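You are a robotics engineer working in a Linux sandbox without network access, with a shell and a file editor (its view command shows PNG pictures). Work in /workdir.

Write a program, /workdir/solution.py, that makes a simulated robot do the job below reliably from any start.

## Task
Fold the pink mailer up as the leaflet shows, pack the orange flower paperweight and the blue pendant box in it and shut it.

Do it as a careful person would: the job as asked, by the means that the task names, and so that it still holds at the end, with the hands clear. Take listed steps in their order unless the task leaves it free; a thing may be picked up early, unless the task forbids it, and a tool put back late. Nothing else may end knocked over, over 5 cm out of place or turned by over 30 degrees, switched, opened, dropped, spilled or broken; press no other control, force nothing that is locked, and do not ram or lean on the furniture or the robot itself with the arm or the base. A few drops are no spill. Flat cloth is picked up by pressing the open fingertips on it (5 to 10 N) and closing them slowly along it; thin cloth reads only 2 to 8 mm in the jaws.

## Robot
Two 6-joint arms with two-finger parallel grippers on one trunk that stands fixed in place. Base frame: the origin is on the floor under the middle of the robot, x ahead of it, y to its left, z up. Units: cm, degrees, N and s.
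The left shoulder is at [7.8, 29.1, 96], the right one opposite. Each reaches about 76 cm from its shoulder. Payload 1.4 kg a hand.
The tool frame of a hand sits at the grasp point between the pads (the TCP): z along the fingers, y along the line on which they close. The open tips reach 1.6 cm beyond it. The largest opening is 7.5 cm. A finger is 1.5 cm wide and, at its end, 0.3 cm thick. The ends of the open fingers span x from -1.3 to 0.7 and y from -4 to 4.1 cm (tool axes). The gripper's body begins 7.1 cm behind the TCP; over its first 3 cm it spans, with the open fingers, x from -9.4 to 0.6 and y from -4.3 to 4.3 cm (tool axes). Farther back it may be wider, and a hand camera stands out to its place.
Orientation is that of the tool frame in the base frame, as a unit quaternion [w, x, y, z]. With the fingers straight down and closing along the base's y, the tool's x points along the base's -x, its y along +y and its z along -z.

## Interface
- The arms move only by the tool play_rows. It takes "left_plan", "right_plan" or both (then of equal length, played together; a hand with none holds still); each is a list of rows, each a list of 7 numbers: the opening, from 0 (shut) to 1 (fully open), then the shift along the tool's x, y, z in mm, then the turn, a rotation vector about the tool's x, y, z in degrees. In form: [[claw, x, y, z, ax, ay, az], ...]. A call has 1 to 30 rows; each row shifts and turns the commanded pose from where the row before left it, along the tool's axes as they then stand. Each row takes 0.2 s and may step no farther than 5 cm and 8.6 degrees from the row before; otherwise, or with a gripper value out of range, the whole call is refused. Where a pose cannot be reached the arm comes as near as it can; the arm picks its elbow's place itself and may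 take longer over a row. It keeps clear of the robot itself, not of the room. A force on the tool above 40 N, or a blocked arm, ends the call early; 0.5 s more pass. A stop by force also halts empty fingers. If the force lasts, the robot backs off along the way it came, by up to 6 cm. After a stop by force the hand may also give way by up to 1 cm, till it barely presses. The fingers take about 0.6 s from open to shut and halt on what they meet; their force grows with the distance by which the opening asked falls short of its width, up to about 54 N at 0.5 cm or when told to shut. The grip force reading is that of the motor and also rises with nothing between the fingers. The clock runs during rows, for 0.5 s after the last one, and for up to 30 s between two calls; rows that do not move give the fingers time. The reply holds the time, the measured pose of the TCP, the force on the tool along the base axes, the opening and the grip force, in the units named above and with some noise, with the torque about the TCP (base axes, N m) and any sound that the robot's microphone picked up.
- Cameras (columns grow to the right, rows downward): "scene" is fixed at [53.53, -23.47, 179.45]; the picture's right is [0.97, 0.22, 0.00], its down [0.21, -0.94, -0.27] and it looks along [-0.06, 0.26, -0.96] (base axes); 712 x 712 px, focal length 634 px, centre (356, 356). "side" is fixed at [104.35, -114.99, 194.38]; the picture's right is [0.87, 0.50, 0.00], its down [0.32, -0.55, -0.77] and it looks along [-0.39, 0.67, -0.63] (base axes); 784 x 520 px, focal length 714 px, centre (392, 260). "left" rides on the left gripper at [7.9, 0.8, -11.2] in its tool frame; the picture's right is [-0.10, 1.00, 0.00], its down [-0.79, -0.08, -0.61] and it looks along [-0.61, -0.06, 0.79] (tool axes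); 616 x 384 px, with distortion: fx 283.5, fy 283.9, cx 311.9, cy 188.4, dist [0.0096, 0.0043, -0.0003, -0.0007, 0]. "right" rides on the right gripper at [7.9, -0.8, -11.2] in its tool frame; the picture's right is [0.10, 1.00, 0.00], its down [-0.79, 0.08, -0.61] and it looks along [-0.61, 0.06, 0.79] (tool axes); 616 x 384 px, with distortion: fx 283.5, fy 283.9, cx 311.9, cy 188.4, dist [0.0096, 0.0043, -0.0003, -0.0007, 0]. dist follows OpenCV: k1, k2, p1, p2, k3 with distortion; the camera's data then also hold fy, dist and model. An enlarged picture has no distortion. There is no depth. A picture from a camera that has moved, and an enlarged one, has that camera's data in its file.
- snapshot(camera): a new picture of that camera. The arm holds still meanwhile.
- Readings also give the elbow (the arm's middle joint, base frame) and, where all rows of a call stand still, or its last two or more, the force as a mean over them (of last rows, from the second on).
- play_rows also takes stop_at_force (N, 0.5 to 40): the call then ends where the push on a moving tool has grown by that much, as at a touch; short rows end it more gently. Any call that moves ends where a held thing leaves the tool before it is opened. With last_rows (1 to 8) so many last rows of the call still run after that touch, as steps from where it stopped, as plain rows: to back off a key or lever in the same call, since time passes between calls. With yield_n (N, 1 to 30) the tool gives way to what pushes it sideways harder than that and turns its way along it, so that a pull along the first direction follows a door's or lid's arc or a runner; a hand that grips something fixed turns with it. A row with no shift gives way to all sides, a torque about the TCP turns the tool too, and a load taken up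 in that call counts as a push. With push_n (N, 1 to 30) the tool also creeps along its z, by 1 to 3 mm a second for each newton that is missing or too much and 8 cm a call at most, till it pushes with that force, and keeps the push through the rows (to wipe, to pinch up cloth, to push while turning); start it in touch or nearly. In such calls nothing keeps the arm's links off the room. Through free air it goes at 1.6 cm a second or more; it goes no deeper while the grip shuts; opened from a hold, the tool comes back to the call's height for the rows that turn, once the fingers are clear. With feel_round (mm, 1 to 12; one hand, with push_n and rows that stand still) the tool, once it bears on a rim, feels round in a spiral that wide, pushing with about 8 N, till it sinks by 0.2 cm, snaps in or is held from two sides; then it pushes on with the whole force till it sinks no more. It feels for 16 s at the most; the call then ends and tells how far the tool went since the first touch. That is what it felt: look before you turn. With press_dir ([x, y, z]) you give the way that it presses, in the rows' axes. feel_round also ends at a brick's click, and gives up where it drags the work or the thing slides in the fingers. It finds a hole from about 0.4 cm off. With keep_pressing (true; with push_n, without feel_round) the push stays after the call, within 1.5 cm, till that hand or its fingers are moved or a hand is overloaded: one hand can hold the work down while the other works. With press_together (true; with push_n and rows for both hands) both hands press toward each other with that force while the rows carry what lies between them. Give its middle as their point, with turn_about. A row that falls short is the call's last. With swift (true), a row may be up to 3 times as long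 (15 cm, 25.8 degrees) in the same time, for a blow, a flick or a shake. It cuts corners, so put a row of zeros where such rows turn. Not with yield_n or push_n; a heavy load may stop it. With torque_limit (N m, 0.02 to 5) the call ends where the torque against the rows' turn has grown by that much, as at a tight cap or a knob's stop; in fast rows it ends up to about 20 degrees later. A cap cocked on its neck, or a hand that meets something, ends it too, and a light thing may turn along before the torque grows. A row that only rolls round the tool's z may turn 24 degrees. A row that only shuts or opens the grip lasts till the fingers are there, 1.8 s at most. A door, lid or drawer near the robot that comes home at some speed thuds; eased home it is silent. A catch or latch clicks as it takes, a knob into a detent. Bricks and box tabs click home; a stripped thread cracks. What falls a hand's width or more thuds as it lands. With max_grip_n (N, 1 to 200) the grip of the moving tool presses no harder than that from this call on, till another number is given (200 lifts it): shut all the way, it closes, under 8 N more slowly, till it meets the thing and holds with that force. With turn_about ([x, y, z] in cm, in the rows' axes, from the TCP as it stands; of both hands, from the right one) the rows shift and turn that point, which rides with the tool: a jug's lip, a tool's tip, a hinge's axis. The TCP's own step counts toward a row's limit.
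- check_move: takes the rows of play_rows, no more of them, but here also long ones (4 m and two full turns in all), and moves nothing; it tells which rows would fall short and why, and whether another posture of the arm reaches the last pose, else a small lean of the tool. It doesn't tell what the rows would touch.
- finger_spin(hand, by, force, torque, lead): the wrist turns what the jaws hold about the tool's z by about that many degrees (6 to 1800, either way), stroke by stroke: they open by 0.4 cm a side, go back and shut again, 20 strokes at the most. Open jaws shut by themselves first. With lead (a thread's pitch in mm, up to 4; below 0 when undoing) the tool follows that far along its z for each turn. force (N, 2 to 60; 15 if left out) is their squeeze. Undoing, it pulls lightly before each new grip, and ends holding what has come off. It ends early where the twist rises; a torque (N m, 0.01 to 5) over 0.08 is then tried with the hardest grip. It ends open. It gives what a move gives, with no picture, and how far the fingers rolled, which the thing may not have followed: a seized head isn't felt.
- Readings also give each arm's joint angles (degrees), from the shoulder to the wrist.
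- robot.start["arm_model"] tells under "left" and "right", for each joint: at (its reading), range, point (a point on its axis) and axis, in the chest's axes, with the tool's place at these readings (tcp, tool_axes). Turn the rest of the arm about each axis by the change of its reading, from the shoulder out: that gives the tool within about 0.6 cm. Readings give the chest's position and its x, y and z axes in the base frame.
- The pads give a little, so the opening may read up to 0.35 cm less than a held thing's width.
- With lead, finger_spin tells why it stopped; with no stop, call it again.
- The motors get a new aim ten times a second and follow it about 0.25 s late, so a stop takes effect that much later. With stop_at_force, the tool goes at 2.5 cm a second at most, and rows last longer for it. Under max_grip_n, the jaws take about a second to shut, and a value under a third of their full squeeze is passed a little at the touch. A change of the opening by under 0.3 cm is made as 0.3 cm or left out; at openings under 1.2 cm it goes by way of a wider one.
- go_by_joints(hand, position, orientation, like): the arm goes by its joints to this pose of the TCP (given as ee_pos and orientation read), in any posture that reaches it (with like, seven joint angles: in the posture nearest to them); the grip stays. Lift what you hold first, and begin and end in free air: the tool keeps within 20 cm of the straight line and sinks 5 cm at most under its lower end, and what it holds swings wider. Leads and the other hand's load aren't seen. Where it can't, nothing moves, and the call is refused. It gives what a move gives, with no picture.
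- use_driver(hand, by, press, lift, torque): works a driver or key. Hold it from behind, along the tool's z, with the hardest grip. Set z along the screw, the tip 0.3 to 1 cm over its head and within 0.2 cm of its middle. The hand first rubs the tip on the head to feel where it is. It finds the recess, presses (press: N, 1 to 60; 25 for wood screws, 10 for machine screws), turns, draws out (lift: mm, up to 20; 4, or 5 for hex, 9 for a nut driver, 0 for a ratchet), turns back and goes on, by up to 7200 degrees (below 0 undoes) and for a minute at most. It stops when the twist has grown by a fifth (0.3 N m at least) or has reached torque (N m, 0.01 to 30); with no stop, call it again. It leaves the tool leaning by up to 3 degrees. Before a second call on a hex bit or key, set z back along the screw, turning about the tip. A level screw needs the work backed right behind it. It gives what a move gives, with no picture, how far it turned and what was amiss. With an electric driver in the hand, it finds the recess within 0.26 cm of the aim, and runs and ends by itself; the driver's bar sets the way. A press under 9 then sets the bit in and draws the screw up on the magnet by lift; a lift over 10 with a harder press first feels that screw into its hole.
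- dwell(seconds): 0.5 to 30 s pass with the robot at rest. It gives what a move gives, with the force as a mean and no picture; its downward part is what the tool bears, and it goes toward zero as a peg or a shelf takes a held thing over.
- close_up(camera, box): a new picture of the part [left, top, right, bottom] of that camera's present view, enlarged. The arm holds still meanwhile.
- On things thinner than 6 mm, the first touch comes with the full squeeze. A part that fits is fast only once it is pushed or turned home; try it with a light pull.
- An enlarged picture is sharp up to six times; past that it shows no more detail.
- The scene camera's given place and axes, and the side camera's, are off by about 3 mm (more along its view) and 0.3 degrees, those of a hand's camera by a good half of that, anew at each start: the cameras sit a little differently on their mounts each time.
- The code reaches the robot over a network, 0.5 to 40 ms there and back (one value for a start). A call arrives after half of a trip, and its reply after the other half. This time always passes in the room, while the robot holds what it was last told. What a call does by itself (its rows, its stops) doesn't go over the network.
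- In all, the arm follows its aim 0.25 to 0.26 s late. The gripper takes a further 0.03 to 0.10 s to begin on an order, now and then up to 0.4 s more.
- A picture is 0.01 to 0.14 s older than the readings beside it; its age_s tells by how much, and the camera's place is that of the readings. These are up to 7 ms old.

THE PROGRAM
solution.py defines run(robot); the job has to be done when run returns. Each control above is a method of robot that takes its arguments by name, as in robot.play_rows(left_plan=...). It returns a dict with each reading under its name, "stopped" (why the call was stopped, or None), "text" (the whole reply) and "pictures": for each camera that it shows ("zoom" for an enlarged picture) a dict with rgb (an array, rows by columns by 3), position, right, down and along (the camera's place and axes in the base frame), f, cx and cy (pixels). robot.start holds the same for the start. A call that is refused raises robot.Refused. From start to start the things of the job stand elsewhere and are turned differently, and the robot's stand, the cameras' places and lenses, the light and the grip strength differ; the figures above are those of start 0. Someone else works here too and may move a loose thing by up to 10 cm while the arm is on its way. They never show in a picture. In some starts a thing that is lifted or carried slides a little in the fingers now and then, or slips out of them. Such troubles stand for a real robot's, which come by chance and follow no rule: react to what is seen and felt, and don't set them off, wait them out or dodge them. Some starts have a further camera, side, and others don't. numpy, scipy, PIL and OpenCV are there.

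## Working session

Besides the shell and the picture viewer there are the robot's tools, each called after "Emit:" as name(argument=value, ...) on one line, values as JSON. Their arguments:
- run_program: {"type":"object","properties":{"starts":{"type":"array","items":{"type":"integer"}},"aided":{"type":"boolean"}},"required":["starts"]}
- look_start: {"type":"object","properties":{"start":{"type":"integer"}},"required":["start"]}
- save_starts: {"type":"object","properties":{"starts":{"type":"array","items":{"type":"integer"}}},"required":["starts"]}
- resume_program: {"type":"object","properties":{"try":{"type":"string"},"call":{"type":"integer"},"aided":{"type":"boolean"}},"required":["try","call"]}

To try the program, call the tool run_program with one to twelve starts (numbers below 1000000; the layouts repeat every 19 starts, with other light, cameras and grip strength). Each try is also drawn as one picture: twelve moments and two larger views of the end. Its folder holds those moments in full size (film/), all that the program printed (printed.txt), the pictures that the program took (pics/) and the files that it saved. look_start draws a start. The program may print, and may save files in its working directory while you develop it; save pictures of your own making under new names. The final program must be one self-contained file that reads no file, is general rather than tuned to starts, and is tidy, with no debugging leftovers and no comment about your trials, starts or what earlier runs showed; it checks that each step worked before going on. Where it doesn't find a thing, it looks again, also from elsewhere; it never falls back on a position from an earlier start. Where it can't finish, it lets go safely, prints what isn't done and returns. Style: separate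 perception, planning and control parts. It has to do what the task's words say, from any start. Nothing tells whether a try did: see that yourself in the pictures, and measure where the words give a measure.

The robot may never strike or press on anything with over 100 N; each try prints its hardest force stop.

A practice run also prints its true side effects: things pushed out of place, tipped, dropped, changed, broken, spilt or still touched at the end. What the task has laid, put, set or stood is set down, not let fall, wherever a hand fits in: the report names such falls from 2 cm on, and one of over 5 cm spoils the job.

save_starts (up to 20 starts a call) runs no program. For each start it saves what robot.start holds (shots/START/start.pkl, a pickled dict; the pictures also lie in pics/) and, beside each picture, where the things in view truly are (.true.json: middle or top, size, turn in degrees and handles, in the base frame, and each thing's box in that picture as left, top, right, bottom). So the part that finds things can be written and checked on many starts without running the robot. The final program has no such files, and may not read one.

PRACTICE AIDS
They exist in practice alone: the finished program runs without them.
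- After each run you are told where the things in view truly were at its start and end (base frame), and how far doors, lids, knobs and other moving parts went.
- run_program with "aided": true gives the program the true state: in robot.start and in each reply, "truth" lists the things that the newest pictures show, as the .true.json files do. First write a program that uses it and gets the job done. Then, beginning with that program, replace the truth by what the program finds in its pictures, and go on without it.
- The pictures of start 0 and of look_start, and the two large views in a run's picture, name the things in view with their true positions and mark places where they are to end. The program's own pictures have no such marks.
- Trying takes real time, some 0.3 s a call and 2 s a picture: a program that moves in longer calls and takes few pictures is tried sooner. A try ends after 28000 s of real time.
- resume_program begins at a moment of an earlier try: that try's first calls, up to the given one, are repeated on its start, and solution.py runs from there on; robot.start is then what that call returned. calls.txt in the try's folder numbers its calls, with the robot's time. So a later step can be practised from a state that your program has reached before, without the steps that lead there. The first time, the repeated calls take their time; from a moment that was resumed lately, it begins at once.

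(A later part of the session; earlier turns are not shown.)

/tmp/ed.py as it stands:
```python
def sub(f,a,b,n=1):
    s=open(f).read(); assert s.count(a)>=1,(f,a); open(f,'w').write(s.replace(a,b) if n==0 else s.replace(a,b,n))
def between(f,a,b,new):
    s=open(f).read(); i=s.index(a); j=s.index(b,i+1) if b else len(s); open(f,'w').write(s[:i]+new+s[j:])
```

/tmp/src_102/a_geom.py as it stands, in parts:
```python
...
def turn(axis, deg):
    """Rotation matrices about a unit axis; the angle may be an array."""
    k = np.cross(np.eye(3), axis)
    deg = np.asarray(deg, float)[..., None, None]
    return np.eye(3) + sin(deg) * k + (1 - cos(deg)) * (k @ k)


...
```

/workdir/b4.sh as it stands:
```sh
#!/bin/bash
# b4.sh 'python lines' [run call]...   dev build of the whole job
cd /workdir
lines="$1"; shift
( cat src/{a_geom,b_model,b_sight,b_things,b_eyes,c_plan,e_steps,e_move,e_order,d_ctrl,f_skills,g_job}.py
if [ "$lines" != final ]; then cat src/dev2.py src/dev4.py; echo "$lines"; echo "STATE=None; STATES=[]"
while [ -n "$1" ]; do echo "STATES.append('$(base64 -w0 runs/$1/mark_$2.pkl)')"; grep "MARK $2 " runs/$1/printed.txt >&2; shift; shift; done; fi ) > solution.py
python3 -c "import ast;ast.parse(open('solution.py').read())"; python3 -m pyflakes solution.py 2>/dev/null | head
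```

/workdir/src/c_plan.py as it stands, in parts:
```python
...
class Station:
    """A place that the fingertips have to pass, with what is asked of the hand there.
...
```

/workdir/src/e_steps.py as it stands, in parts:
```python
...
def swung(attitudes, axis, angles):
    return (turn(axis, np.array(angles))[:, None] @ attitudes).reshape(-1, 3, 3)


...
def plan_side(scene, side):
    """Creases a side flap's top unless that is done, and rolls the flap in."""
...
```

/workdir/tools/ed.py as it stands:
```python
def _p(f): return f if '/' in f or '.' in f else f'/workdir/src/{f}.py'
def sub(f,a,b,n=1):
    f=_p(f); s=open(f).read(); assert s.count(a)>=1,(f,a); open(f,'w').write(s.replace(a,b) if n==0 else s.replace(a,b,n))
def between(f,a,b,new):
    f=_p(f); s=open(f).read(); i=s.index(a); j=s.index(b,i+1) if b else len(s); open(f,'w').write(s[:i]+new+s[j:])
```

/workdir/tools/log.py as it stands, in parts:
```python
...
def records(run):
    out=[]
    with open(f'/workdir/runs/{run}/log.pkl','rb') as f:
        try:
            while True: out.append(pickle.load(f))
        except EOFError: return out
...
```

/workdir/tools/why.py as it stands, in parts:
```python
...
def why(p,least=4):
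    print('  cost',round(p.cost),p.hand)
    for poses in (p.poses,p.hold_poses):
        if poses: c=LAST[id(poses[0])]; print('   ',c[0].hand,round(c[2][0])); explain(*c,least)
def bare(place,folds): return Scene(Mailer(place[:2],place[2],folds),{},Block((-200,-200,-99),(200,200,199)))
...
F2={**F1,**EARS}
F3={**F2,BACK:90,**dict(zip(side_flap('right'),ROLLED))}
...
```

```bash
cd /workdir && sed -n 330,385p src/e_steps.py; sed -n 270,292p src/f_skills.py; diff /tmp/src_102/e_steps.py src/e_steps.py; cat src/e_order.py
```

```text
def roll_stations(mailer, side):
    """Open jaws take a creased side flap between them, stand its outer wall up and swing its inner wall down."""
    s, (outer, top, inner) = outward(side), side_flap(side)
    out = mailer.way(s, 0)
    touching = (outer, top, inner, side + " front ear", side + " back ear")
    forward_leans = swung(with_jaws(out, -Z), mailer.way(1, 0), range(0, 45, 3))
    inward = lambda tilt: Z * sin(tilt) - out * cos(tilt)

    def station(place, tilt, gap, state, load):
        attitudes = swung(forward_leans, np.cross(Z, out), [tilt])
        return Station(place, lambda R: (R[..., 2, 0] / 0.9) ** 2, gap, state, touching, load, 3, attitudes=attitudes)

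    stations, start = [], mailer.folds[outer]
    for angle, reach, spare, force, tilt in ((start, 7.5, 0.9, 0, 38), (start, 3.8, 0.8, 0, 38), (start / 2 + 45, 3.8, 0, 2, 41), (90, 3.9, 0, 3.5, 44)):
        state = mailer.folded({outer: angle})
        outer_tip = state.on(outer, s * (WALL_U + reach), 0, -CARD / 2 - spare)
        stations.append(station(outer_tip + inward(tilt) * FULL_GAP / 2, tilt, FULL_GAP, state, force * state.facing(outer)))
    stations.append(station(outer_tip + inward(42) * 2.9, 42, 5.8, state, force * state.facing(outer)))
    for swing, reach, tilt in ((88, 3.8, 32), (115, 3.7, 20), (135, 3.6, 10), (150, 3.5, 4), (163, 3.4, 0)):
        state = mailer.folded({outer: 90, top: 0.55 * swing, inner: 0.45 * swing})
        inner_tip = state.on(inner, s * (INNER_U + reach), 0, -CARD)
        gap = (WALL_U + CARD / 2 - (inner_tip - mailer.origin) @ out) / cos(tilt)
        stations.append(station(inner_tip - inward(tilt) * gap / 2, tilt, gap, state, -3 * out - 1.5 * Z))
    rolled = mailer.folded(dict(zip(side_flap(side), ROLLED)))
    return stations + [station(mailer.at(s * u, 0, 2.4), tilt, 1.5, rolled, -1.5 * out) for u, tilt in ((8.4, 2), (8, -12))]


def plan_side(scene, side):
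    """Creases a side flap's top unless that is done, and rolls the flap in."""
    outer, top, inner = side_flap(side)
    s, mailer = outward(side), scene.mailer
    standing = mailer.folded({BACK: PROPPED + 2})
    first = crease_top_stations(standing, side) if mailer.folds[top] < 30 else []
    second = roll_stations(standing.folded(dict(zip(side_flap(side), CREASED))) if first else standing, side)
    second[0].steady, second[-1].steady = 0, RIGID
    states = [second[k].mailer for k in (3, 6, 8)]
    propped = mailer.folds[OTHER[side] + " outer wall"] < 80
    holds = [propping(mailer, OTHER[side] + " back ear", states)] if propped else pinching_side(mailer, OTHER[side], states)
    plan = plan_with_help(scene, side, first + second, holds)
    plan.propped = propped
    plan.creasing, plan.rolling = plan.poses[:len(first)], plan.poses[len(first):-2]
    plan.rocking = [pose.but(gap=0) for pose in plan.poses[-2:]]
    return plan


def holding_tray(mailer, hand, states):
    """The holds by which a hand keeps the finished tray in place."""
    s = outward(hand)
    return pinching(mailer, FRONT, [(s * u, -8.2) for u in (3, -3, 5.5)], states) + pinching_side(mailer, hand, states)


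def plan_turn(scene, hand, panel, spot, leans, top):
    """The jaws pinch a standing flap and turn it about its crease."""
    mailer = scene.mailer
    axes = mailer.frames()[panel][1]
    attitudes = swung(with_jaws(axes[:, 2], -axes @ PANELS[panel][2]), axes[:, 2], leans)
                break
        self.work(hand, [level.but(load=NO_LOAD)], swing=2)
        self.let_go(hand, PINCH_GAP if "click" in self.heard else FULL_GAP)
        return "click" in self.heard

    def fold_side(self, scene, plan):
        """Creases and rolls in a side flap, following the mailer where it slides meanwhile."""
        self.take_hold(scene, plan)
        standing = scene.mailer.folded({BACK: PROPPED} if plan.propped else {})

        def followed():
            slip = self.eyes.slip(standing)
            return scene.having(standing.put(standing.place + slip)), plan, slip

        if plan.creasing:
            self.crease_top(*followed())
            standing = standing.folded(dict(zip(side_flap(plan.hand), CREASED)))
        if self.roll_in(*followed()):
            self.locked.add(plan.hand)
        self.let_go(self.helper)

    def shift(self, scene, plan):
        hand, poses = plan.hand, plan.poses
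5a6
> RIGID = 1000  # how steady a hand has to be that has hold of card
183a185
> SNUG = 89  # the one at which the ear lies quite level
306,307c308,309
<     for angle, force, state in steps + [(PROPPED, 13, state) for state in states]:
<         stations.append(Station(grip(angle), whichever, CARD, state, touching, -force * Z, 50, about_back_crease(mailer, angle)))
---
>     for angle, force, state in steps + [(SNUG, 13, states[-1])] + [(PROPPED, 13, state) for state in states]:
>         stations.append(Station(grip(angle), whichever, CARD, state, touching, -force * Z, RIGID, about_back_crease(mailer, angle)))
351c353,354
<     return stations + [station(mailer.at(s * 8.4, 0, 2.4), -5, 1.5, mailer.folded({outer: 90, top: 80, inner: 100}), -1.5 * out)]
---
>     rolled = mailer.folded(dict(zip(side_flap(side), ROLLED)))
>     return stations + [station(mailer.at(s * u, 0, 2.4), tilt, 1.5, rolled, -1.5 * out) for u, tilt in ((8.4, 2), (8, -12))]
361c364
<     second[0].steady = 0
---
>     second[0].steady, second[-1].steady = 0, RIGID
367,368c370,371
<     plan.creasing, plan.rolling, last = plan.poses[:len(first)], plan.poses[len(first):-1], plan.poses[-1]
<     plan.rocking = [Pose(last.tip - mailer.way(s * shift, 0), turn(mailer.way(0, s), tilt) @ last.R, 0, last.load) for shift, tilt in ((0, 7), (0.4, -7))]
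---
>     plan.creasing, plan.rolling = plan.poses[:len(first)], plan.poses[len(first):-2]
>     plan.rocking = [pose.but(gap=0) for pose in plan.poses[-2:]]


# ============================================================================ planning: what comes next, and where

FLAT_PLACE, TRAY_PLACE, LID_PLACE = (38, 12, -78), (43, 14, -82), (44, 12, -80)  # where the arms reach well
TIPPED = {LID: 34, TUCK: 84}
FRONT_EARS, BACK_EARS = ("left front ear", "right front ear"), ("left back ear", "right back ear")
WINGS = ("left lid wing", "right lid wing")
SHUT = {LID: 91, TUCK: 88, **dict.fromkeys(WINGS, 90)}
SPLAYED = dict.fromkeys(FRONT_EARS, -40)  # by the side flaps, when the front wall is folded far over
RAISED = 10  # the fold from which a fingertip fits under a panel's edge


class Step:
    """One thing to do to the mailer: its planner, the skill that carries the plan out, and the folds that it should leave."""

    def __init__(self, name, planner, skill, folds, place):
        self.name, self.planner, self.skill, self.folds, self.place = name, planner, skill, folds, place


def find_place(scene, planner, favourite, elsewhere):
    """A free place for the mailer, near a favourite one, at which a step is easy; else the least hard one."""
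    places = favourite + np.array([(x, y, yaw) for x in range(-14, 9, 2) for y in range(-36, 16, 3) for yaw in range(-48, 49, 8)])
    room = scene.room_for(places)
    rank = np.linalg.norm((places - favourite) * [1, 0.5, 0.35], axis=1) + beyond(-room, -4, 1.2) + np.where(room < 0.6, np.inf, 0)
    rank[stride(places, scene.mailer.place) < 5 * elsewhere] = np.inf
    best, least, chance = scene.mailer.place, np.inf, np.random.default_rng(0)
    for count in range(130):
        if least < (EASY + min(count, 10) if count < 50 else FAIR):
            break
        if count % 65 < 25 and np.isfinite(rank.min()):
            place = places[rank.argmin()]
            rank += 8 * np.exp(-(stride(places, place) / 4.5) ** 2)
            rank[(places == place).all(1)] = np.inf
        else:
            nearby = best + chance.normal(0, [1.5, 2, 7], (40, 3))
            place = nearby[np.minimum(scene.room_for(nearby), 0.4).argmax()]
        cost = planner(scene.having(scene.mailer.put(place))).cost + 50 * max(-scene.room_for(place), 0)
        if cost < least:
            best, least = place, cost
    return best


def lift_step(panel, roll):
    return Step(f"raise the edge of the {panel}", lambda scene: plan_lift_edge(scene, panel, roll), "lift_edge", {panel: 16}, FLAT_PLACE)


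def front_wall_step(folds, tries):
    name = "fold up the front wall"
    if folds[FRONT] < RAISED:
        return lift_step(FRONT, 42)
    if folds[FRONT] < 83:
        return Step(name, lambda scene: plan_front_wall(scene, 157 + 3 * min(tries[name], 2)), "sweep", {FRONT: 92, **SPLAYED}, FLAT_PLACE)
    return None


def plan_back_ear_lift(scene):
    """Raises the edge of that ear by which the back wall is easier to fold up."""
    plans = []
    for ear in BACK_EARS:
        plans.append(plan_lift_edge(scene, ear, 36))
        plans[-1].cost = max(plans[-1].cost, plan_back_wall(scene.having(scene.mailer.folded({ear: 16})), ear).cost)
    return cheapest(plans)


def back_wall_step(folds, tries, enough=38):
    name, ears = "fold up the back wall", [ear for ear in BACK_EARS if folds[ear] < 55]
    if folds[BACK] > (enough if tries[name] < 3 else 28) or not ears:
        return None
    ear = max(ears, key=folds.get)
    if folds[ear] < RAISED and folds[BACK] < 14:
        return Step("raise the edge of a back ear", plan_back_ear_lift, "lift_edge", dict.fromkeys(BACK_EARS, 8), FLAT_PLACE)
    return Step(name, lambda scene: plan_back_wall(scene, ear), "turn_by_ear", {BACK: 44, ear: 27}, FLAT_PLACE)


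def ear_step(folds, tries):
    for side in SIDE:
        if sum(folds[panel] for panel in side_flap(side)) < RAISED:
            return lift_step(side + " inner wall", 40)
    if tries["fold up the back wall"] < 2 and (step := back_wall_step(folds, tries, 30)):
        return step
    for ear in FRONT_EARS + BACK_EARS[::-1]:
        if folds[ear] < 76:
            name = "fold in the " + ear
            return Step(name, lambda scene: plan_ear(scene, ear, 152 + 4 * min(tries[name], 2)), "sweep", {ear: 89}, TRAY_PLACE)
    return None


def side_step(folds, tries, locked):
    for side in ("right", "left"):
        name, (outer, top, inner) = f"roll in the {side} side", side_flap(side)
        if folds[outer] + folds[top] + folds[inner] < RAISED:
            return lift_step(inner, 40)
        if folds[outer] < 75 or side not in locked and (tries[name] < 2 or folds[top] + folds[inner] < 160):
            return Step(name, lambda scene: plan_side(scene, side), "fold_side", {BACK: 90, **dict(zip(side_flap(side), ROLLED))}, TRAY_PLACE)
    return None


def wing_step(folds, tries):
    for wing in WINGS:
        if folds[wing] < 45:
            return Step("bend the " + wing, lambda scene: plan_turn_wing(scene, wing, 108), "turn_flap", {wing: 62}, LID_PLACE)
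        if folds[wing] < 80:
            return Step("fold in the " + wing, lambda scene: plan_squeeze_wing(scene, wing), "squeeze_flap", {wing: 90}, LID_PLACE)
    return None


def plan_tip_lid(scene):
    """The mailer is hard to move once its lid is tipped, so its place has to do for shutting too."""
    plan = plan_squeeze_tuck_flap(scene, 62)
    plan.cost = max(plan.cost, plan_shut(scene.having(scene.mailer.folded(TIPPED))).cost)
    return plan


def lid_step(folds, tries):
    name = "tip the lid"
    if folds[LID] > 83:
        for flap in (TUCK, *WINGS):
            if folds[flap] < (60 if flap == TUCK else 35):
                raise Stuck(f"the {flap} sticks out")
        if folds[LID] > 88.5 or tries["press the lid home"] == 2:
            return None
        return Step("press the lid home", plan_shut, "shut_lid", SHUT, LID_PLACE)
    if folds[LID] < 20 and folds[TUCK] < 35:
        return Step("bend the tuck flap", lambda scene: plan_turn_tuck_flap(scene, 90), "turn_flap", {TUCK: 49}, LID_PLACE)
    if folds[LID] < 20 and folds[TUCK] < 66:
        return Step("fold in the tuck flap", plan_squeeze_tuck_flap, "squeeze_flap", {TUCK: 78}, LID_PLACE)
    if folds[LID] < 20 or folds[LID] < 60 and (folds[TUCK] < 66 or folds[TUCK] < 76 and tries[name] < 2 + tries["shut the lid"]):
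        return Step(name, plan_tip_lid, "squeeze_flap", {**TIPPED, LID: max(folds[LID], TIPPED[LID])}, LID_PLACE)
    return Step("shut the lid", plan_shut, "shut_lid", SHUT, LID_PLACE)
```

```bash
cd /workdir && ./py 300 <<'EOF'
from ed import *
sub('e_steps','''        attitudes = swung(forward_leans, np.cross(Z, out), [tilt])
        return Station(place, lambda R: (R[..., 2, 0] / 0.9) ** 2, gap, state, touching, load, 3, attitudes=attitudes)''','''        return Station(place, lambda R: (R[..., 2, 0] / 0.9) ** 2, gap, state, touching, load, 3, turn(np.cross(Z, out), tilt), forward_leans)''')
EOF
./b4.sh 'UNTIL=0'; ./py 400 <<'EOF'
from why import *
for place in [(43,14,-82),(40,12,-80),(46,14,-90),(43,8,-75),(46,16,-70),(39,16,-85)]:
    print(place); why(plan_side(bare(place,F2),'right'),3); why(plan_side(bare(place,F3),'left'),3)
EOF
```

```text
(43, 14, -82)
  cost 308 right
    right 8
  cost 130 left
    left 116
    l8 like 1 reach/j5=0.7
    l9 like 1 reach/j5=0.6
    l20 like 0 arms=0.6
    l21 like 0 left lid wing:fing14=0.4 lid:fing14=0.5
    l22 like 0 arms=-1.4 lid:fing14=0.4
    right 13
    r0 like 2 arms=0.6
    r1 like 0 front wall:fing11=0.7 table:cam=0.8
    r2 like 0 front wall:fing11=0.7 table:cam=0.8
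    r3 like 0 front wall:fing11=0.7 table:cam=0.8
    r4 like 0 front wall:fing11=0.7 table:cam=0.8
    r5 like 0 arms=0.4 front wall:fing11=0.7
(40, 12, -80)
  cost 308 right
    right 8
  cost 100 left
    left 83
    l8 like 0 reach/j5=0.4
    l9 like 0 reach/j5=0.3
    l21 like 0 left lid wing:fing14=0.4 lid:fing14=0.5
    l22 like 0 arms=-0.5 lid:fing14=0.4
    right 16
    r0 like 2 arms=0.6
    r1 like 0 front wall:fing11=0.7 table:cam=0.8
    r2 like 0 front wall:fing11=0.7 table:cam=0.8
    r3 like 0 front wall:fing11=0.7 table:cam=0.8
    r4 like 0 front wall:fing11=0.7 table:cam=0.8
    r5 like 0 arms=0.5 front wall:fing11=0.7
(46, 14, -90)
  cost 309 right
    right 9
  cost 197 left
    left 128
    l20 like 0 arms=0.7
    l22 like 0 arms=-1.8 lid:fing14=1.0
    right 68
    r0 like 2 arms=0.2
    r1 like 0 arms=0.7 front wall:fing11=0.7
    r2 like 0 arms=0.7 front wall:fing11=0.7
    r3 like 0 arms=0.7 front wall:fing11=0.7
    r4 like 0 arms=0.7 front wall:fing11=0.7
    r5 like 0 arms=-0.0 front wall:fing11=0.7
(43, 8, -75)
  cost 310 right
    right 10
  cost 196 left
    left 102
    l20 like 0 arms=0.5
    l21 like 0 left lid wing:fing14=0.4 lid:fing14=0.5
    l22 like 0 arms=-1.1 lid:fing14=0.4
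    right 93
    r0 like 2 arms=-0.6
    r1 like 0 front wall:fing11=0.7 table:cam=0.8
    r2 like 0 front wall:fing11=0.7 table:cam=0.8
    r3 like 0 front wall:fing11=0.7 table:cam=0.8
    r4 like 0 front wall:fing11=0.7 table:cam=0.8
    r5 like 0 arms=-0.1 front wall:fing11=0.7
(46, 16, -70)
  cost 310 right
    right 10
  cost 239 left
    left 148
    l19 like 0 arms=0.2
    l20 like 0 arms=-0.0
    l21 like 0 left lid wing:fing14=0.4 lid:fing14=0.5
    l22 like 0 arms=-2.0 lid:fing14=0.4
    right 90
    r0 like 2 arms=0.4
    r1 like 0 front wall:fing11=0.7 table:cam=0.8
    r2 like 0 front wall:fing11=0.7 table:cam=0.8
    r3 like 0 front wall:fing11=0.7 table:cam=0.8
    r4 like 0 front wall:fing11=0.7 table:cam=0.8
    r5 like 0 arms=-0.8 front wall:fing11=0.7
(39, 16, -85)
  cost 308 right
    right 8
  cost 141 left
    left 123
    l7 like 1 reach/j5=0.6
    l8 like 1 reach/j5=0.2
    l9 like 1 reach/j5=0.1
    l20 like 0 arms=0.7
    l21 like 0 left lid wing:fing14=0.4 lid:fing14=0.5
    l22 like 0 arms=-1.6 lid:fing14=0.4
    right 17
    r0 like 2 arms=0.2
    r1 like 0 front wall:fing11=0.7 arms=0.7
    r2 like 0 front wall:fing11=0.7 arms=0.7
    r3 like 0 front wall:fing11=0.7 arms=0.7
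    r4 like 0 front wall:fing11=0.7 arms=0.7
    r5 like 0 arms=0.4 front wall:fing11=0.7
```

```bash
cd /workdir && sed -n 60,203p src/a_geom.py
```

```text
SIDE = {"left": 1, "right": -1}
OTHER = {"left": "right", "right": "left"}
JOINT_RANGE = np.array([[-148, 173], [-88, 118], [2, 175], [-88, 88], [2, 178], [-118, 118.0]])
JOINT_FRICTION = np.array([0.3, 1.05, 0.9, 0.7, 0.65, 0.6])  # dead band, degrees
JOINT_PLAY = np.array([0.13, 0.07, 0.03, 0.04, 0.11, 0.07])  # by which a joint trails its motor, degrees
JOINT_STIFFNESS = np.array([80, 80, 80, 10, 10, 10.0])  # N m per radian
UPPER_ARM, FOREARM, WRIST = np.array([0, 0, 26.4]), np.array([-6, 0, 24.5]), 7.4
TIP = np.array([-0.1, 0, 1.6])  # the middle between the fingertips, from the TCP
HAND = np.array([4.4, 0, 16.63]) + TIP  # the same point, from the wrist
FULL_GAP = 7.5
FINGERS_DOWN = np.diag([-1.0, 1, -1])


def link_frames(hand, q):
    """(origin, axes) of the upper arm, the forearm, the wrist link and the fingertips."""
    side = SIDE[hand]
    q = np.moveaxis(np.asarray(q, float), -1, 0)
    swing = turn(Z, -side * q[0])
    upper, fore, wrist = (swing @ turn(Y, a) for a in np.cumsum(q[1:4], axis=0))
    tool = wrist @ turn(X, -side * (q[4] - 90)) @ turn(Z, -side * q[5])
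    shoulder = np.array([6, 30 * side, 96]) + 2 * swing[..., 0]
    elbow = shoulder + upper @ UPPER_ARM
    knuckle = elbow + fore @ FOREARM
    centre = knuckle + WRIST * wrist[..., 2]
    return (shoulder, upper), (elbow, fore), (centre, wrist), (centre + tool @ HAND, tool)


def forward(hand, q):
    return link_frames(hand, q)[3]


def to_limits(q):
    return np.minimum(q - JOINT_RANGE[:, 0], JOINT_RANGE[:, 1] - q).min(-1)


def inverse(hand, tip, R):
    """Joint angles for a pose of the fingertips, and the degrees left to the nearest limit."""
    side = SIDE[hand]
    w = np.moveaxis(tip - R @ HAND - [6, 30 * side, 96], -1, 0)
    azimuth = np.degrees(np.arctan2(w[1], w[0]))
    M = turn(Z, -azimuth) @ R
    pitch = np.degrees(np.arctan2(M[..., 0, 2], M[..., 2, 2])) % 360
    yaw = np.degrees(np.arcsin(np.clip(-M[..., 1, 2], -1, 1)))
    M = turn(X, -yaw) @ turn(Y, -pitch) @ M
    roll = np.degrees(np.arctan2(M[..., 1, 0], M[..., 0, 0]))
    out, up = np.hypot(w[0], w[1]) - 2 - WRIST * sin(pitch), w[2] - WRIST * cos(pitch)
    a, b = np.linalg.norm(UPPER_ARM), np.linalg.norm(FOREARM)
    stretch = (out**2 + up**2 - a * a - b * b) / (2 * a * b)
    bend = np.degrees(np.arccos(np.clip(stretch, -1, 1)))
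    lift = np.degrees(np.arctan2(out, up) - np.arctan2(b * sin(bend), a + b * cos(bend)))
    elbow = bend + np.degrees(np.arctan2(-FOREARM[0], FOREARM[2]))
    q = np.stack([-side * azimuth, lift, elbow, pitch - lift - elbow, 90 - side * yaw, -side * roll], -1)
    return q, np.minimum(to_limits(q), np.where(stretch < 1, 0.4 * bend - 4, 100 * (1 - stretch) - 4))


def jacobian(hand, q):
    """Shift (cm) and turn (degrees) of the fingertips for a degree of each joint."""
    side = SIDE[hand]
    (shoulder, upper), (elbow, fore), (centre, wrist), (tip, tool) = link_frames(hand, q)
    across = upper[..., 1]
    points = np.stack([shoulder - 2 * np.cross(across, Z), shoulder, elbow, elbow + fore @ FOREARM, centre, centre], -2)
    axes = np.stack([0 * across - side * Z, across, across, across, -side * wrist[..., 0], -side * tool[..., 2]], -2)
    return transpose(np.concatenate([np.radians(np.cross(axes, tip[..., None, :] - points)), axes], -1))


def give(hand, q, load):
    """The degrees by which the joints give way when the fingertips exert a push (N, N cm)."""
    return np.degrees(apply(transpose(jacobian(hand, q)), load * np.repeat([np.degrees(1), 1], 3)) / 100 / JOINT_STIFFNESS)


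class Misreading:
    """How an arm truly stands beside what its motors read: joints have offsets, links sag, and the trunk leans."""

    CHEST, LEAN = np.array([6, 0, 96]), turn(Y, -1)

    def __init__(self, hand, offset=np.zeros(6), shift=np.zeros(3)):
        self.hand, self.offset, self.shift = hand, offset, shift

    def sag(self, q):
        centre = forward(self.hand, q)[1] @ [-3, 0, -12]
        return 0.94 * give(self.hand, q, np.concatenate([0 * centre - Z, np.cross(centre, -Z)], -1)) + [0, 0.7, -0.1, 0, 0, 0]

    def true_pose(self, q):
        tip, R = forward(self.hand, q + self.offset + self.sag(q))
        return self.CHEST + self.shift + self.LEAN @ (tip - self.CHEST), self.LEAN @ R

    def reading(self, tip, R):
        q = inverse(self.hand, self.CHEST + (tip - self.shift - self.CHEST) @ self.LEAN, self.LEAN.T @ R)[0] - self.offset
        return q - self.sag(q)


def beads(a, b, n):
    return np.linspace(np.array(a, float), np.array(b, float), n)


# Spheres (x, y, z, radius) that fill each link, in its frame.
UPPER_BALLS = beads((0, 0, 8, 4), (0, 0, 26.4, 4.2), 4)
FORE_BALLS = np.r_[beads((-5.5, 0, 3, 3.8), (-6, 0, 20, 3.4), 5), [(-6, -1.2, 24.5, 3.6), (-6, 1.2, 24.5, 3.6)]]
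WRIST_BALLS = np.array([(-4, 0, -4.5, 3.3), (-4.5, 0, 0, 3.6), (-7.3, 0, 0, 3.6), (0, 0, 0, 3.5)])
PALM_BALLS = np.array(
    [(-4.3, 0, -12.5, 3.2), (-4.3, 0, -15.5, 3.2)]
    + [(x, y, -9.4, 1.6) for x in (-8, -4.3, -0.5) for y in (-3.5, 0, 3.5)]
    + [(1, 0, -13.7, 1), (3.4, 0, -13.7, 1), (5.8, 0, -13.7, 1), (8.8, 0, -13.7, 2.4)]
)
FINGER_BALLS = np.array(
    [(0, 0.2, -0.4, 0.35), (0.3, 0.25, -1.3, 0.35), (-0.7, 0.25, -1.3, 0.35), (0.2, 0.35, -2.5, 0.45),
     (-1.6, 0.35, -2.5, 0.45), (0.1, 0.55, -4, 0.6), (-1.3, 0.55, -4, 0.6), (-2.6, 0.5, -4, 0.55),
     (-0.2, 0.9, -5.7, 0.9), (-2.2, 0.9, -5.7, 0.9), (-4.2, 0.7, -5.9, 0.8), (-0.5, 1.2, -7.5, 1.2),
     (-3.2, 1.2, -7.5, 1.2), (-5.8, 0.9, -7.6, 0.9), (-8.4, 0.8, -8.2, 0.9)]
)
RADII = np.concatenate([b[:, 3] for b in (UPPER_BALLS, FORE_BALLS, WRIST_BALLS, PALM_BALLS, FINGER_BALLS, FINGER_BALLS)])
FROM_TIP = np.r_[np.full(len(RADII) - 2 * len(FINGER_BALLS), 12.0), -FINGER_BALLS[:, 2], -FINGER_BALLS[:, 2]]


def arm_balls(hand, q, gap):
    """Centres of the spheres that fill an arm, for any number of postures."""
    upper, fore, wrist, tool = link_frames(hand, q)
    finger = FINGER_BALLS[:, :3] + np.asarray(gap, float)[..., None, None] / 2 * Y
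    parts = ((upper, UPPER_BALLS), (fore, FORE_BALLS), (wrist, WRIST_BALLS), (tool, PALM_BALLS),
             (tool, finger), (tool, finger * [1, -1, 1]))
    return np.concatenate([p[..., None, :] + balls[..., :3] @ transpose(R) for (p, R), balls in parts], -2)


class Block:
    """A box-shaped obstacle, given by its corners in a frame."""

    def __init__(self, low, high, origin=(0, 0, 0), axes=np.eye(3)):
        low, high = np.array(low, float), np.array(high, float)
        self.axes, self.half = axes, (high - low) / 2
        self.centre = origin + axes @ (low + high) / 2

    def distance(self, points):
        d = np.abs((points - self.centre) @ self.axes) - self.half
        return np.linalg.norm(np.maximum(d, 0), axis=-1) + np.minimum(d.max(-1), 0)

    def room_beside(self, points):
        """Like distance; but for points within, how far they would have to go sideways to get out."""
        d = np.abs((points - self.centre) @ self.axes) - self.half
        return np.where(d.max(-1) < 0.2, d[..., :2].max(-1), self.distance(points))


BEAM = Block((-7.5, -43, 79.8), (16.4, 43, 85.8))
MAST = Block((-7, -5, 85), (3, 5, 160))
LEFT_SHOULDER = Block((1, 25.5, 85), (11.5, 34.5, 101))
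```

```bash
cd /workdir && cat src/d_ctrl.py; cat tools/log.py tools/lib.py
```

```text
# ============================================================================ control


class Arm:
    """Turns aims into rows, making up for the joints' offsets, friction and give."""

    def __init__(self, hand, reading):
        self.hand, self.misreading = hand, Misreading(hand)
        self.rub = np.zeros(6)  # where each joint is in its dead band, from -1 to 1
        self.adrift = True  # whether its command is known only roughly
        self.read(reading)
        self.restart(self.gap)

    def read(self, reading):
        R = Rotation.from_quat(np.roll(reading[self.hand + "_orientation"], -1)).as_matrix()
        self.read_pose = reading[self.hand + "_ee_pos"] + R @ TIP, R
        self.read_joints = inverse(self.hand, *self.read_pose)[0]
        self.gap = reading[self.hand + "_finger_gap"]
        self.grip = reading[self.hand + "_gripper_force"]
        self.force = np.array(reading[self.hand + "_ft_force"])

    def restart(self, gap):
        """The command has become the measured pose."""
        self.command, self.aim = self.read_pose, Pose(*self.pose, gap)

    def learn(self, misreading):
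        aim = self.misreading.reading(self.aim.tip, self.aim.R)
        self.misreading, self.aim = misreading, Pose(*misreading.true_pose(aim), self.aim.gap)

    @property
    def joints(self):
        return self.read_joints - JOINT_PLAY * self.rub

    @property
    def pose(self):
        return self.misreading.true_pose(self.joints)

    @property
    def tip(self):
        return self.pose[0]

    @property
    def aim_joints(self):
        return inverse(self.hand, self.aim.tip, self.aim.R)[0]

    @property
    def at_rest(self):
        return np.abs(self.aim_joints - REST).max() < 1

    def balls(self):
        return arm_balls(self.hand, self.aim_joints, self.aim.gap)

    def rows_to_joints(self, q, gap):
        tip, R = forward(self.hand, q)
        rows = []
        while True:
            now, axes = self.command
            shift = axes.T @ ((tip - R @ TIP) - (now - axes @ TIP))
            twist = rot_log(axes.T @ R)
            share = 1 / max(np.linalg.norm(shift) / 4.95, np.linalg.norm(twist) / 8.5, 1)
            turned = axes @ rot_exp(twist * share)
            self.command = now - axes @ TIP + axes @ shift * share + turned @ TIP, turned
            rows.append([float(x) for x in (np.clip(gap / FULL_GAP, 0, 1), *shift * share * 10, *twist * share)])
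            if share == 1:
                return rows

    def take_back(self, rows):
        """Rows that were made ready haven't been played."""
        tip, R = self.command
        centre = tip - R @ TIP
        for row in rows[::-1]:
            R = R @ rot_exp(row[4:]).T
            centre = centre - R @ row[1:4] / 10
        self.command, self.aim = (centre + R @ TIP, R), Pose(*self.pose, self.aim.gap)

    def deflection(self, pose):
        """The joints' readings at a pose, and by how much its load bends the joints."""
        q = self.misreading.reading(pose.tip, pose.R)
        return q, give(self.hand, q, pose.load)

    def compliance(self):
        """The fingertips' give, in cm for a newton."""
        J = np.degrees(jacobian(self.hand, self.aim_joints)[:3])
        return J @ (J / JOINT_STIFFNESS).T / 100

    def rows_to(self, pose):
        (q, bend), (q_before, bend_before) = self.deflection(pose), self.deflection(self.aim)
        self.rub = np.clip(self.rub + (q - q_before + 0.3 * (bend - bend_before)) / 0.12, -1, 1)
        self.aim = pose
        return self.rows_to_joints(q + (JOINT_FRICTION + JOINT_PLAY) * self.rub + bend, pose.gap)

    def rows_along(self, poses, step=3.0, swing=6.0):
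        rows = []
        for pose in poses:
            a = self.aim
            twist = rot_log(a.R.T @ pose.R)
            count = max(np.linalg.norm(pose.tip - a.tip) / step, np.linalg.norm(twist) / swing, np.linalg.norm((pose.load - a.load)[:3]) / 4, 1)
            for t in np.linspace(0, 1, int(np.ceil(count - 1e-6)) + 1)[1:]:
                rows += self.rows_to(a.toward(pose, t))
        return rows

    def rows_through(self, postures, gap):
        rows = []
        for q in postures:
            start = self.aim_joints
            tips, R = forward(self.hand, np.linspace(start, q, 9))
            travel = np.linalg.norm(np.diff(tips, axis=0), axis=1).max() / 4.2
            swing = np.linalg.norm(rot_log(transpose(R[:-1]) @ R[1:]), axis=1).max() / 7.6
            for between in np.linspace(start, q, int(8 * max(travel, swing)) + 2)[1:]:
                rows += self.rows_to(Pose(*forward(self.hand, between), gap))
        return rows

    def rows_to_trim(self):
        """A nudge that takes each joint the last bit through its friction."""
        error = self.misreading.reading(self.aim.tip, self.aim.R) - self.joints
        command, way = inverse(self.hand, *self.command)[0], np.sign(error)
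        held = np.maximum((command - self.read_joints) * way, 0.7 * JOINT_FRICTION)
        off = np.abs(error) > [0.08, 0.1, 0.1, 0.2, 0.2, 0.5]
        self.rub = np.where(off, way, self.rub)
        return self.rows_to_joints(np.where(off, self.read_joints + error + way * held, command), self.aim.gap)


class Body:
    """Both arms, and the calls that move them."""

    def __init__(self, robot):
        self.robot, self.heard = robot, ""
        self.arms = {hand: Arm(hand, robot.start) for hand in SIDE}

    def note(self, reading):
        self.heard += "".join(line for line in reading["text"].splitlines() if line.startswith("heard"))
        for arm in self.arms.values():
            if arm.hand + "_ee_pos" in reading:
                arm.read(reading)
        return reading

    def play(self, plans, **options):
        """Plays rows; tells whether they ran to their end, or were stopped because something left the jaws."""
        count = max(map(len, plans.values()))
        plans = {hand: rows + [[rows[-1][0], 0, 0, 0, 0, 0, 0]] * (count - len(rows)) for hand, rows in plans.items()}
        for first in range(0, count, 30):
            try:
                reply = self.note(self.robot.play_rows(**{hand + "_plan": rows[first:first + 30] for hand, rows in plans.items()}, **options))
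            except self.robot.Refused as refusal:
                for hand, rows in plans.items():
                    self.arms[hand].take_back(rows[first:])
                raise Stuck(str(refusal))
            if reply["stopped"]:
                for arm in self.arms.values():
                    arm.restart(arm.aim.gap)
                    arm.adrift = True
                if "left the tool" in reply["text"]:
                    return False
                raise Stuck("an arm was stopped by what it met")
            if short := dict(re.findall(r"(left|right) hand out of reach\D*(\d+)", reply["text"])):
                for hand, rows in plans.items():
                    self.arms[hand].take_back(rows[first + min(map(int, short.values())) - (hand in short):])
                    self.arms[hand].adrift |= hand in short
                raise Stuck("an arm fell short")
        return True

    def send_afresh(self, hand):
        """Sends an arm in free air to its aim outright, when it isn't known just where rows have left its command."""
        arm = self.arms[hand]
        tip, R = forward(hand, arm.misreading.reading(arm.aim.tip, arm.aim.R))
        self.note(self.robot.go_by_joints(hand=hand, position=list(tip - R @ TIP), orientation=list(np.roll(Rotation.from_matrix(R).as_quat(), 1))))
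        arm.command, arm.adrift = (tip, R), False

    def move(self, hand, poses, step=3.0, swing=6.0, **options):
        return self.play({hand: self.arms[hand].rows_along(poses, step, swing)}, **options)

    def set_jaws(self, hand, gap, force=200):
        """Opens or shuts the jaws with the arm still, and waits till they are there or hold something."""
        arm = self.arms[hand]
        arm.aim = arm.aim.but(gap=gap)
        for _ in range(3):
            self.play({hand: [[gap / FULL_GAP, 0, 0, 0, 0, 0, 0]] * 3}, max_grip_n=force)
            if abs(arm.gap - gap) < 0.2 or arm.grip > min(force / 2, 20):
                return

    def trim(self, hand, tolerance=0.12, tries=2):
        arm = self.arms[hand]
        for _ in range(tries):
            if np.linalg.norm(arm.tip - arm.aim.tip) > tolerance:
                self.play({hand: arm.rows_to_trim()})

    def move_both(self, routes, step):
        """Leads both hands through their poses, in step with each other."""
        plans = {hand: [] for hand in routes}
        for poses in zip(*routes.values()):
            legs = {hand: (self.arms[hand].aim, pose) for hand, pose in zip(routes, poses)}
            count = max(max(np.linalg.norm(b.tip - a.tip) / step, np.linalg.norm(rot_log(a.R.T @ b.R)) / 5, np.linalg.norm(b.load - a.load) / 3) for a, b in legs.values())
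            for share in np.linspace(0, 1, int(count) + 2)[1:]:
                for hand, (a, b) in legs.items():
                    plans[hand] += self.arms[hand].rows_to(a.toward(b, share))
        return self.play(plans)

    def travel(self, scene, hand, pose, cargo=None):
        """Takes a hand through free air to a pose; the jaws change their opening where there is most room for that."""
        arm = self.arms[hand]
        goal = inverse(hand, pose.tip, pose.R)[0]
        gap = arm.aim.gap if np.abs(goal - REST).max() < 1 else pose.gap
        width = arm.gap if cargo is not None else gap if arm.at_rest else max(gap, arm.gap)
        way = plan_transit(scene, hand, arm.aim_joints, goal, width, self.arms[OTHER[hand]].balls(), cargo)
        if not self.play({hand: arm.rows_through(way, gap) + arm.rows_to(pose) + arm.rows_to(pose)}):
            raise Stuck(f"something left the {hand} hand on its way")

    def wait(self, seconds):
        self.note(self.robot.dwell(seconds=seconds))
"""log.py RUN a b [hand]: the calls a..b of a run"""
import sys,pickle,numpy as np
def records(run):
    out=[]
    with open(f'/workdir/runs/{run}/log.pkl','rb') as f:
        try:
            while True: out.append(pickle.load(f))
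        except EOFError: return out
F=lambda v,d=1:','.join(f'{x:.{d}f}' for x in v)
def show(run,a,b,hands=None):
    S=lambda k:''.join(w[0].upper() for w in k.split())
    for r in records(run):
        if not a<=r['n']<=b: continue
        p=r['place']; c,s=np.cos(np.radians(p[2])),np.sin(np.radians(p[2])); A=np.array([[c,-s,0],[s,c,0],[0,0,1]]); o=np.r_[p[:2],74]
        line=f"{r['n']} {'>'.join(r['chain'][-2:])}"
        if 'travel' not in r['chain']:
            for h,x in r['arms'].items():
                if (h+'_plan' in r['kw'] and not hands) or (hands and h[0] in hands):
                    line+=f" |{h[0].upper()} {F((x['tip']-o)@A)} lag {F((x['aim']-x['tip'])@A)} ld {F(x['load'][:3]@A,0)} f {F(-x['force']@A,0)} g {x['gap']:.2f}/{x['grip']:.0f}"
        if r['true']: line+=' || '+F(np.r_[(np.r_[r['true'][0][:2],74]-o)@A,0][:2])+f",{r['true'][0][2]-p[2]:.0f} t{r['true'][2] or 0:.0f} "+' '.join(f'{S(k)}={v:.0f}' for k,v in r['true'][1].items() if abs(v-last.get(k,0))>1.5 and not last.update({k:v}))
        print(line,*[t[:90] for t in r['text'] if not t.startswith('head pan')])
last={}
if __name__=='__main__': show(sys.argv[1],int(sys.argv[2]),int(sys.argv[3]),*sys.argv[4:])
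"""from lib import * : library without the experiment"""
import sys,types,json,pickle,glob,os,time,re
mod=types.ModuleType('sol'); sys.modules['sol']=mod; G=mod.__dict__
for f in 'a_geom b_model b_sight b_things b_eyes c_plan e_steps e_move e_order d_ctrl f_skills g_job dev2'.split():
    p=f'/workdir/src/{f}.py'
    if os.path.exists(p): exec(compile(open(p).read(),p,'exec'),G)
globals().update({k:v for k,v in G.items() if not k.startswith('__')})
def pic(path):
    d=json.load(open(path[:-4]+'.json')); d['rgb']=cv2.imread(path)[...,::-1].copy(); return d
def draw(path,view,m,size=712):
    im=cv2.imread(path); k=size/im.shape[1]; im=cv2.resize(im,None,fx=k,fy=k); e=Edges(m,view,.3)
    for p,w in zip(view.project(rim_points(m,e.which)[0]),e.matches): cv2.circle(im,tuple(np.int32(np.round(p*k*4))),4,(0,255,0) if w>.5 else (255,0,0),-1,cv2.LINE_AA,2)
    return im
def sheet(ims,cols,out='/workdir/pics/m.png'):
    H=max(i.shape[0] for i in ims);W=max(i.shape[1] for i in ims); o=np.zeros((H*((len(ims)-1)//cols+1),W*cols,3),np.uint8)
    for k,i in enumerate(ims): o[k//cols*H:,k%cols*W:][:i.shape[0],:i.shape[1]]=i
    cv2.imwrite(out,o)
def marked(run,name):
    n,T,_=pickle.loads(zlib.decompress(open(f'/workdir/runs/{run}/mark_{name}.pkl','rb').read())); m=T['pink mailer']
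    return Mailer(m['centre'],m['yaw'],{k:t['now'] for k,t in T.items() if 'now' in t})
G['DevJob']=Job
def load(run,call):
    n,T,d=pickle.loads(zlib.decompress(open(f'/workdir/runs/{run}/mark_{call}.pkl','rb').read())); return G['_load'](d,None)
def marks(run): return sorted(int(re.findall(r'mark_(\d+)',f)[0]) for f in glob.glob(f'/workdir/runs/{run}/mark_*'))
```

```bash
cd /workdir && cat src/dev4.py; ./py 200 <<'EOF'
from log import *
r=records('103_start81')[467]
print(r.keys(), r['arms']['left'].keys())
for x in records('103_start81')[462:470]: print(x['n'],x['chain'][-3:],x['text'])
EOF
```

```text
import time as _time
def mark(job,name):
    r=job.hands.robot
    open(f'mark_{r.n}.pkl','wb').write(zlib.compress(pickle.dumps((r.n,r.T,_dump(job))))); print('MARK',r.n,name,'stage',job.at,'t',r.t,'real %.0f'%(_time.time()-T0))
T0=_time.time()
class Enough(Exception): pass
class DevJob(Job):
    def look(s,doubtful=()):
        t0=_time.process_time(); s.guess=(s.mailer,list(doubtful)); Job.look(s,doubtful); m=s.mailer; T=s.hands.robot.T
        print('LOOK',m.place,short(m.folds),'cpu %.1f'%(_time.process_time()-t0))
        if 'pink mailer' in T:
            t=true_mailer(s.hands.robot); print('TRUE',t.place,short(t.folds),'| err',m.place-t.place,short({k:m.folds[k]-v for k,v in t.folds.items() if abs(m.folds[k]-v)>3}))
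        mark(s,'')
        s.looks=getattr(s,'looks',0)+1
        if s.looks>=LOOKS: raise Enough
    def get_ready(s):
        Job.get_ready(s)
        if TOUCH: touch_test(s)
    def make_room(s,planner,fav,e=False):
        p=Job.make_room(s,planner,fav,e); print('  plan',p.hand,round(p.cost)); return p
    def move_mailer(s,goal): print('  move to',goal); Job.move_mailer(s,goal)
    def attempt(s,step,e=False): print('STEP',step.name,'call',s.hands.robot.n); Job.attempt(s,step,e)
def spy(cls,name,show):
    f=getattr(cls,name) if not isinstance(cls,dict) else cls[name]
    def g(*a,**k):
        t=_time.process_time(); r=f(*a,**k); print('  ',name,show(a,r),'cpu %.1f'%(_time.process_time()-t)); return r
    cls.__setitem__(name,g) if isinstance(cls,dict) else setattr(cls,name,g)
spy(Eyes,'calibrate',lambda a,r:np.round(np.median(r),2))
spy(globals(),'plan_move',lambda a,r:(r.end,r.hand,round(r.cost,1),[(p[1].tip-a[0].mailer.origin)@a[0].mailer.axes for p in(r.poses,r.hold_poses) if p]))
#lambda a,r:(a[1][-1],round(r.cost,1),[(p[1].tip-a[0].mailer.origin)@a[0].mailer.axes for p in(r.poses,r.hold_poses) if p]))
#lambda a,r:(a[1][-1],r.hand,round(r.cost,1)))
spy(globals(),'find_place',lambda a,r:r)
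def _inp(self,mailer):
    view=self.view_of(mailer); seen=fit_place(view,mailer); print('   in_place',seen.place-mailer.place,'%.2f %d'%agreement(view,seen)); self.view_of=lambda m:view
    r=_inp0(self,mailer); del self.view_of; return r
_inp0=Eyes.in_place; Eyes.in_place=_inp
QUIET=True; TRACE=(); TOUCH=False
_note=Body.note
def _logged(s,reading):
    _note(s,reading); r=s.robot; n,kw=r.n,r.kw
    if not hasattr(r,'T'): return reading
    f=sys._getframe(1); chain=[]; m=None
    while f:
        chain.append(f.f_code.co_name)
        if isinstance(f.f_locals.get('self'),Job) and f.f_locals['self'].scene: m=f.f_locals['self'].mailer
        f=f.f_back
    chain=[c for c in chain[::-1] if hasattr(Hands,c) and c not in('play','move')]
    true=None
    if set(chain)&set(TRACE) and 'travel' not in chain:
        s.eyes.as_given(TRACE_CAM,m.at(0,4,3),20 if TRACE_CAM=='scene' else 0) if TRACE_CAM in s.eyes.lenses else r.close_up(camera='side',box=side_box(r,m))
        if 'pink mailer' in r.T: t=true_mailer(r); true=(t.place,t.folds,r.T['pink mailer'].get('tilt'))
    rec=dict(n=n,t=r.t,kw=kw,chain=chain,place=m and m.place,true=true,text=[l[:160] for l in reading['text'].split('\n') if not l.startswith(('left_','right_','chest','time_s','left joints','right joints','stops so far'))],
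        arms={h:dict(tip=a.tip,R=a.pose[1],aim=a.aim.tip,aimR=a.aim.R,load=a.aim.load,agap=a.aim.gap,gap=a.gap,grip=a.grip,force=a.force,q=a.read_joints) for h,a in s.arms.items()})
    with open('log.pkl','ab') as out: pickle.dump(rec,out)
    return reading
Body.note=_logged
TRACE_CAM='scene'
def side_box(r,m):
    p=SIDE_CAM; d=m.at(0,3,3)-p['position']; z=d@p['along']; u=np.array([p['cx']+p['f']*(d@p['right'])/z,p['cy']+p['f']*(d@p['down'])/z]); k=20*p['f']/z
    return [int(x) for x in (*(u-k),*(u+k))]
LOOKS,UNTIL,FROM=999,99,None
def prepare(job): pass
def run(robot):
    global SIDE_CAM; SIDE_CAM=robot.start.get('pictures',{}).get('side')
    global STATE
    if STATES:
        now={t['name'].replace('pink mailer ',''):t for t in robot.start.get('truth',[])}
        def far(S):
            T=pickle.loads(zlib.decompress(base64.b64decode(S)))[1]
            return sum(np.abs(np.subtract(t.get('centre',0),T[k].get('centre',0))).sum()+abs(t.get('now',0)-T[k].get('now',0)) for k,t in now.items() if k in T)
        STATE=min(STATES,key=far)
    if STATE: job=restore(robot); job.looks=0
    else: job=DevJob(Counted(robot)); job.at=0
    if FROM is not None: job.at=FROM
    if SIDE_CAM is None: SIDE_CAM=getattr(job,'side_cam',None)
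    if SIDE_CAM: job.side_cam={k:v for k,v in SIDE_CAM.items() if k!='rgb'}
    try:
        prepare(job)
        for k,(name,stage) in enumerate(job.stages()):
            if job.at<=k<=UNTIL: job.at=k; print('STAGE',name); stage()
    except Stuck as e: print('STUCK',e); job.hands.release(job.scene)
    except Enough: pass
    if not STATE and QUIET: print('\n'*40)
def touch_test(job):
    H=job.hands; m=job.mailer
    for hand in SIDE:
        for lean in (0,35):
            p=m.at(0,8,CARD); lk=lambda R:((angle_between(-R[...,2],Z)-lean)/6)**2
            plan=plan_alone(job.scene,hand,[Station(on_face(p,Z,2.5),lk,touching=tuple(PANELS)),Station(on_face(p,Z),lk,touching=tuple(PANELS),steady=50)])
            if plan.cost>FAIR: continue
            H.travel(job.scene,hand,plan.poses[0]); a=H.arms[hand]; low=plan.poses[1]; H.move(hand,[low.but(.5*Z)]*2,step=.8); H.trim(hand); z=[]
            for f in (3,6): H.move(hand,[low.but(load=-f*Z)]*3,step=.4); z.append(a.tip[2]-low.tip[2])
            print('TOUCH',hand,angle_between(-low.R[:,2],Z).round(),np.array(z),(a.tip-low.tip)[:2]); H.move(hand,[low,plan.poses[0]])
        H.rest(job.scene)Traceback (most recent call last):
  File "/tmp/scr/py_24319.py", line 2, in <module>
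    r=records('103_start81')[467]
      ~~~~~~~~~~~~~~~~~~~~~~^^^^^
IndexError: list index out of range
```

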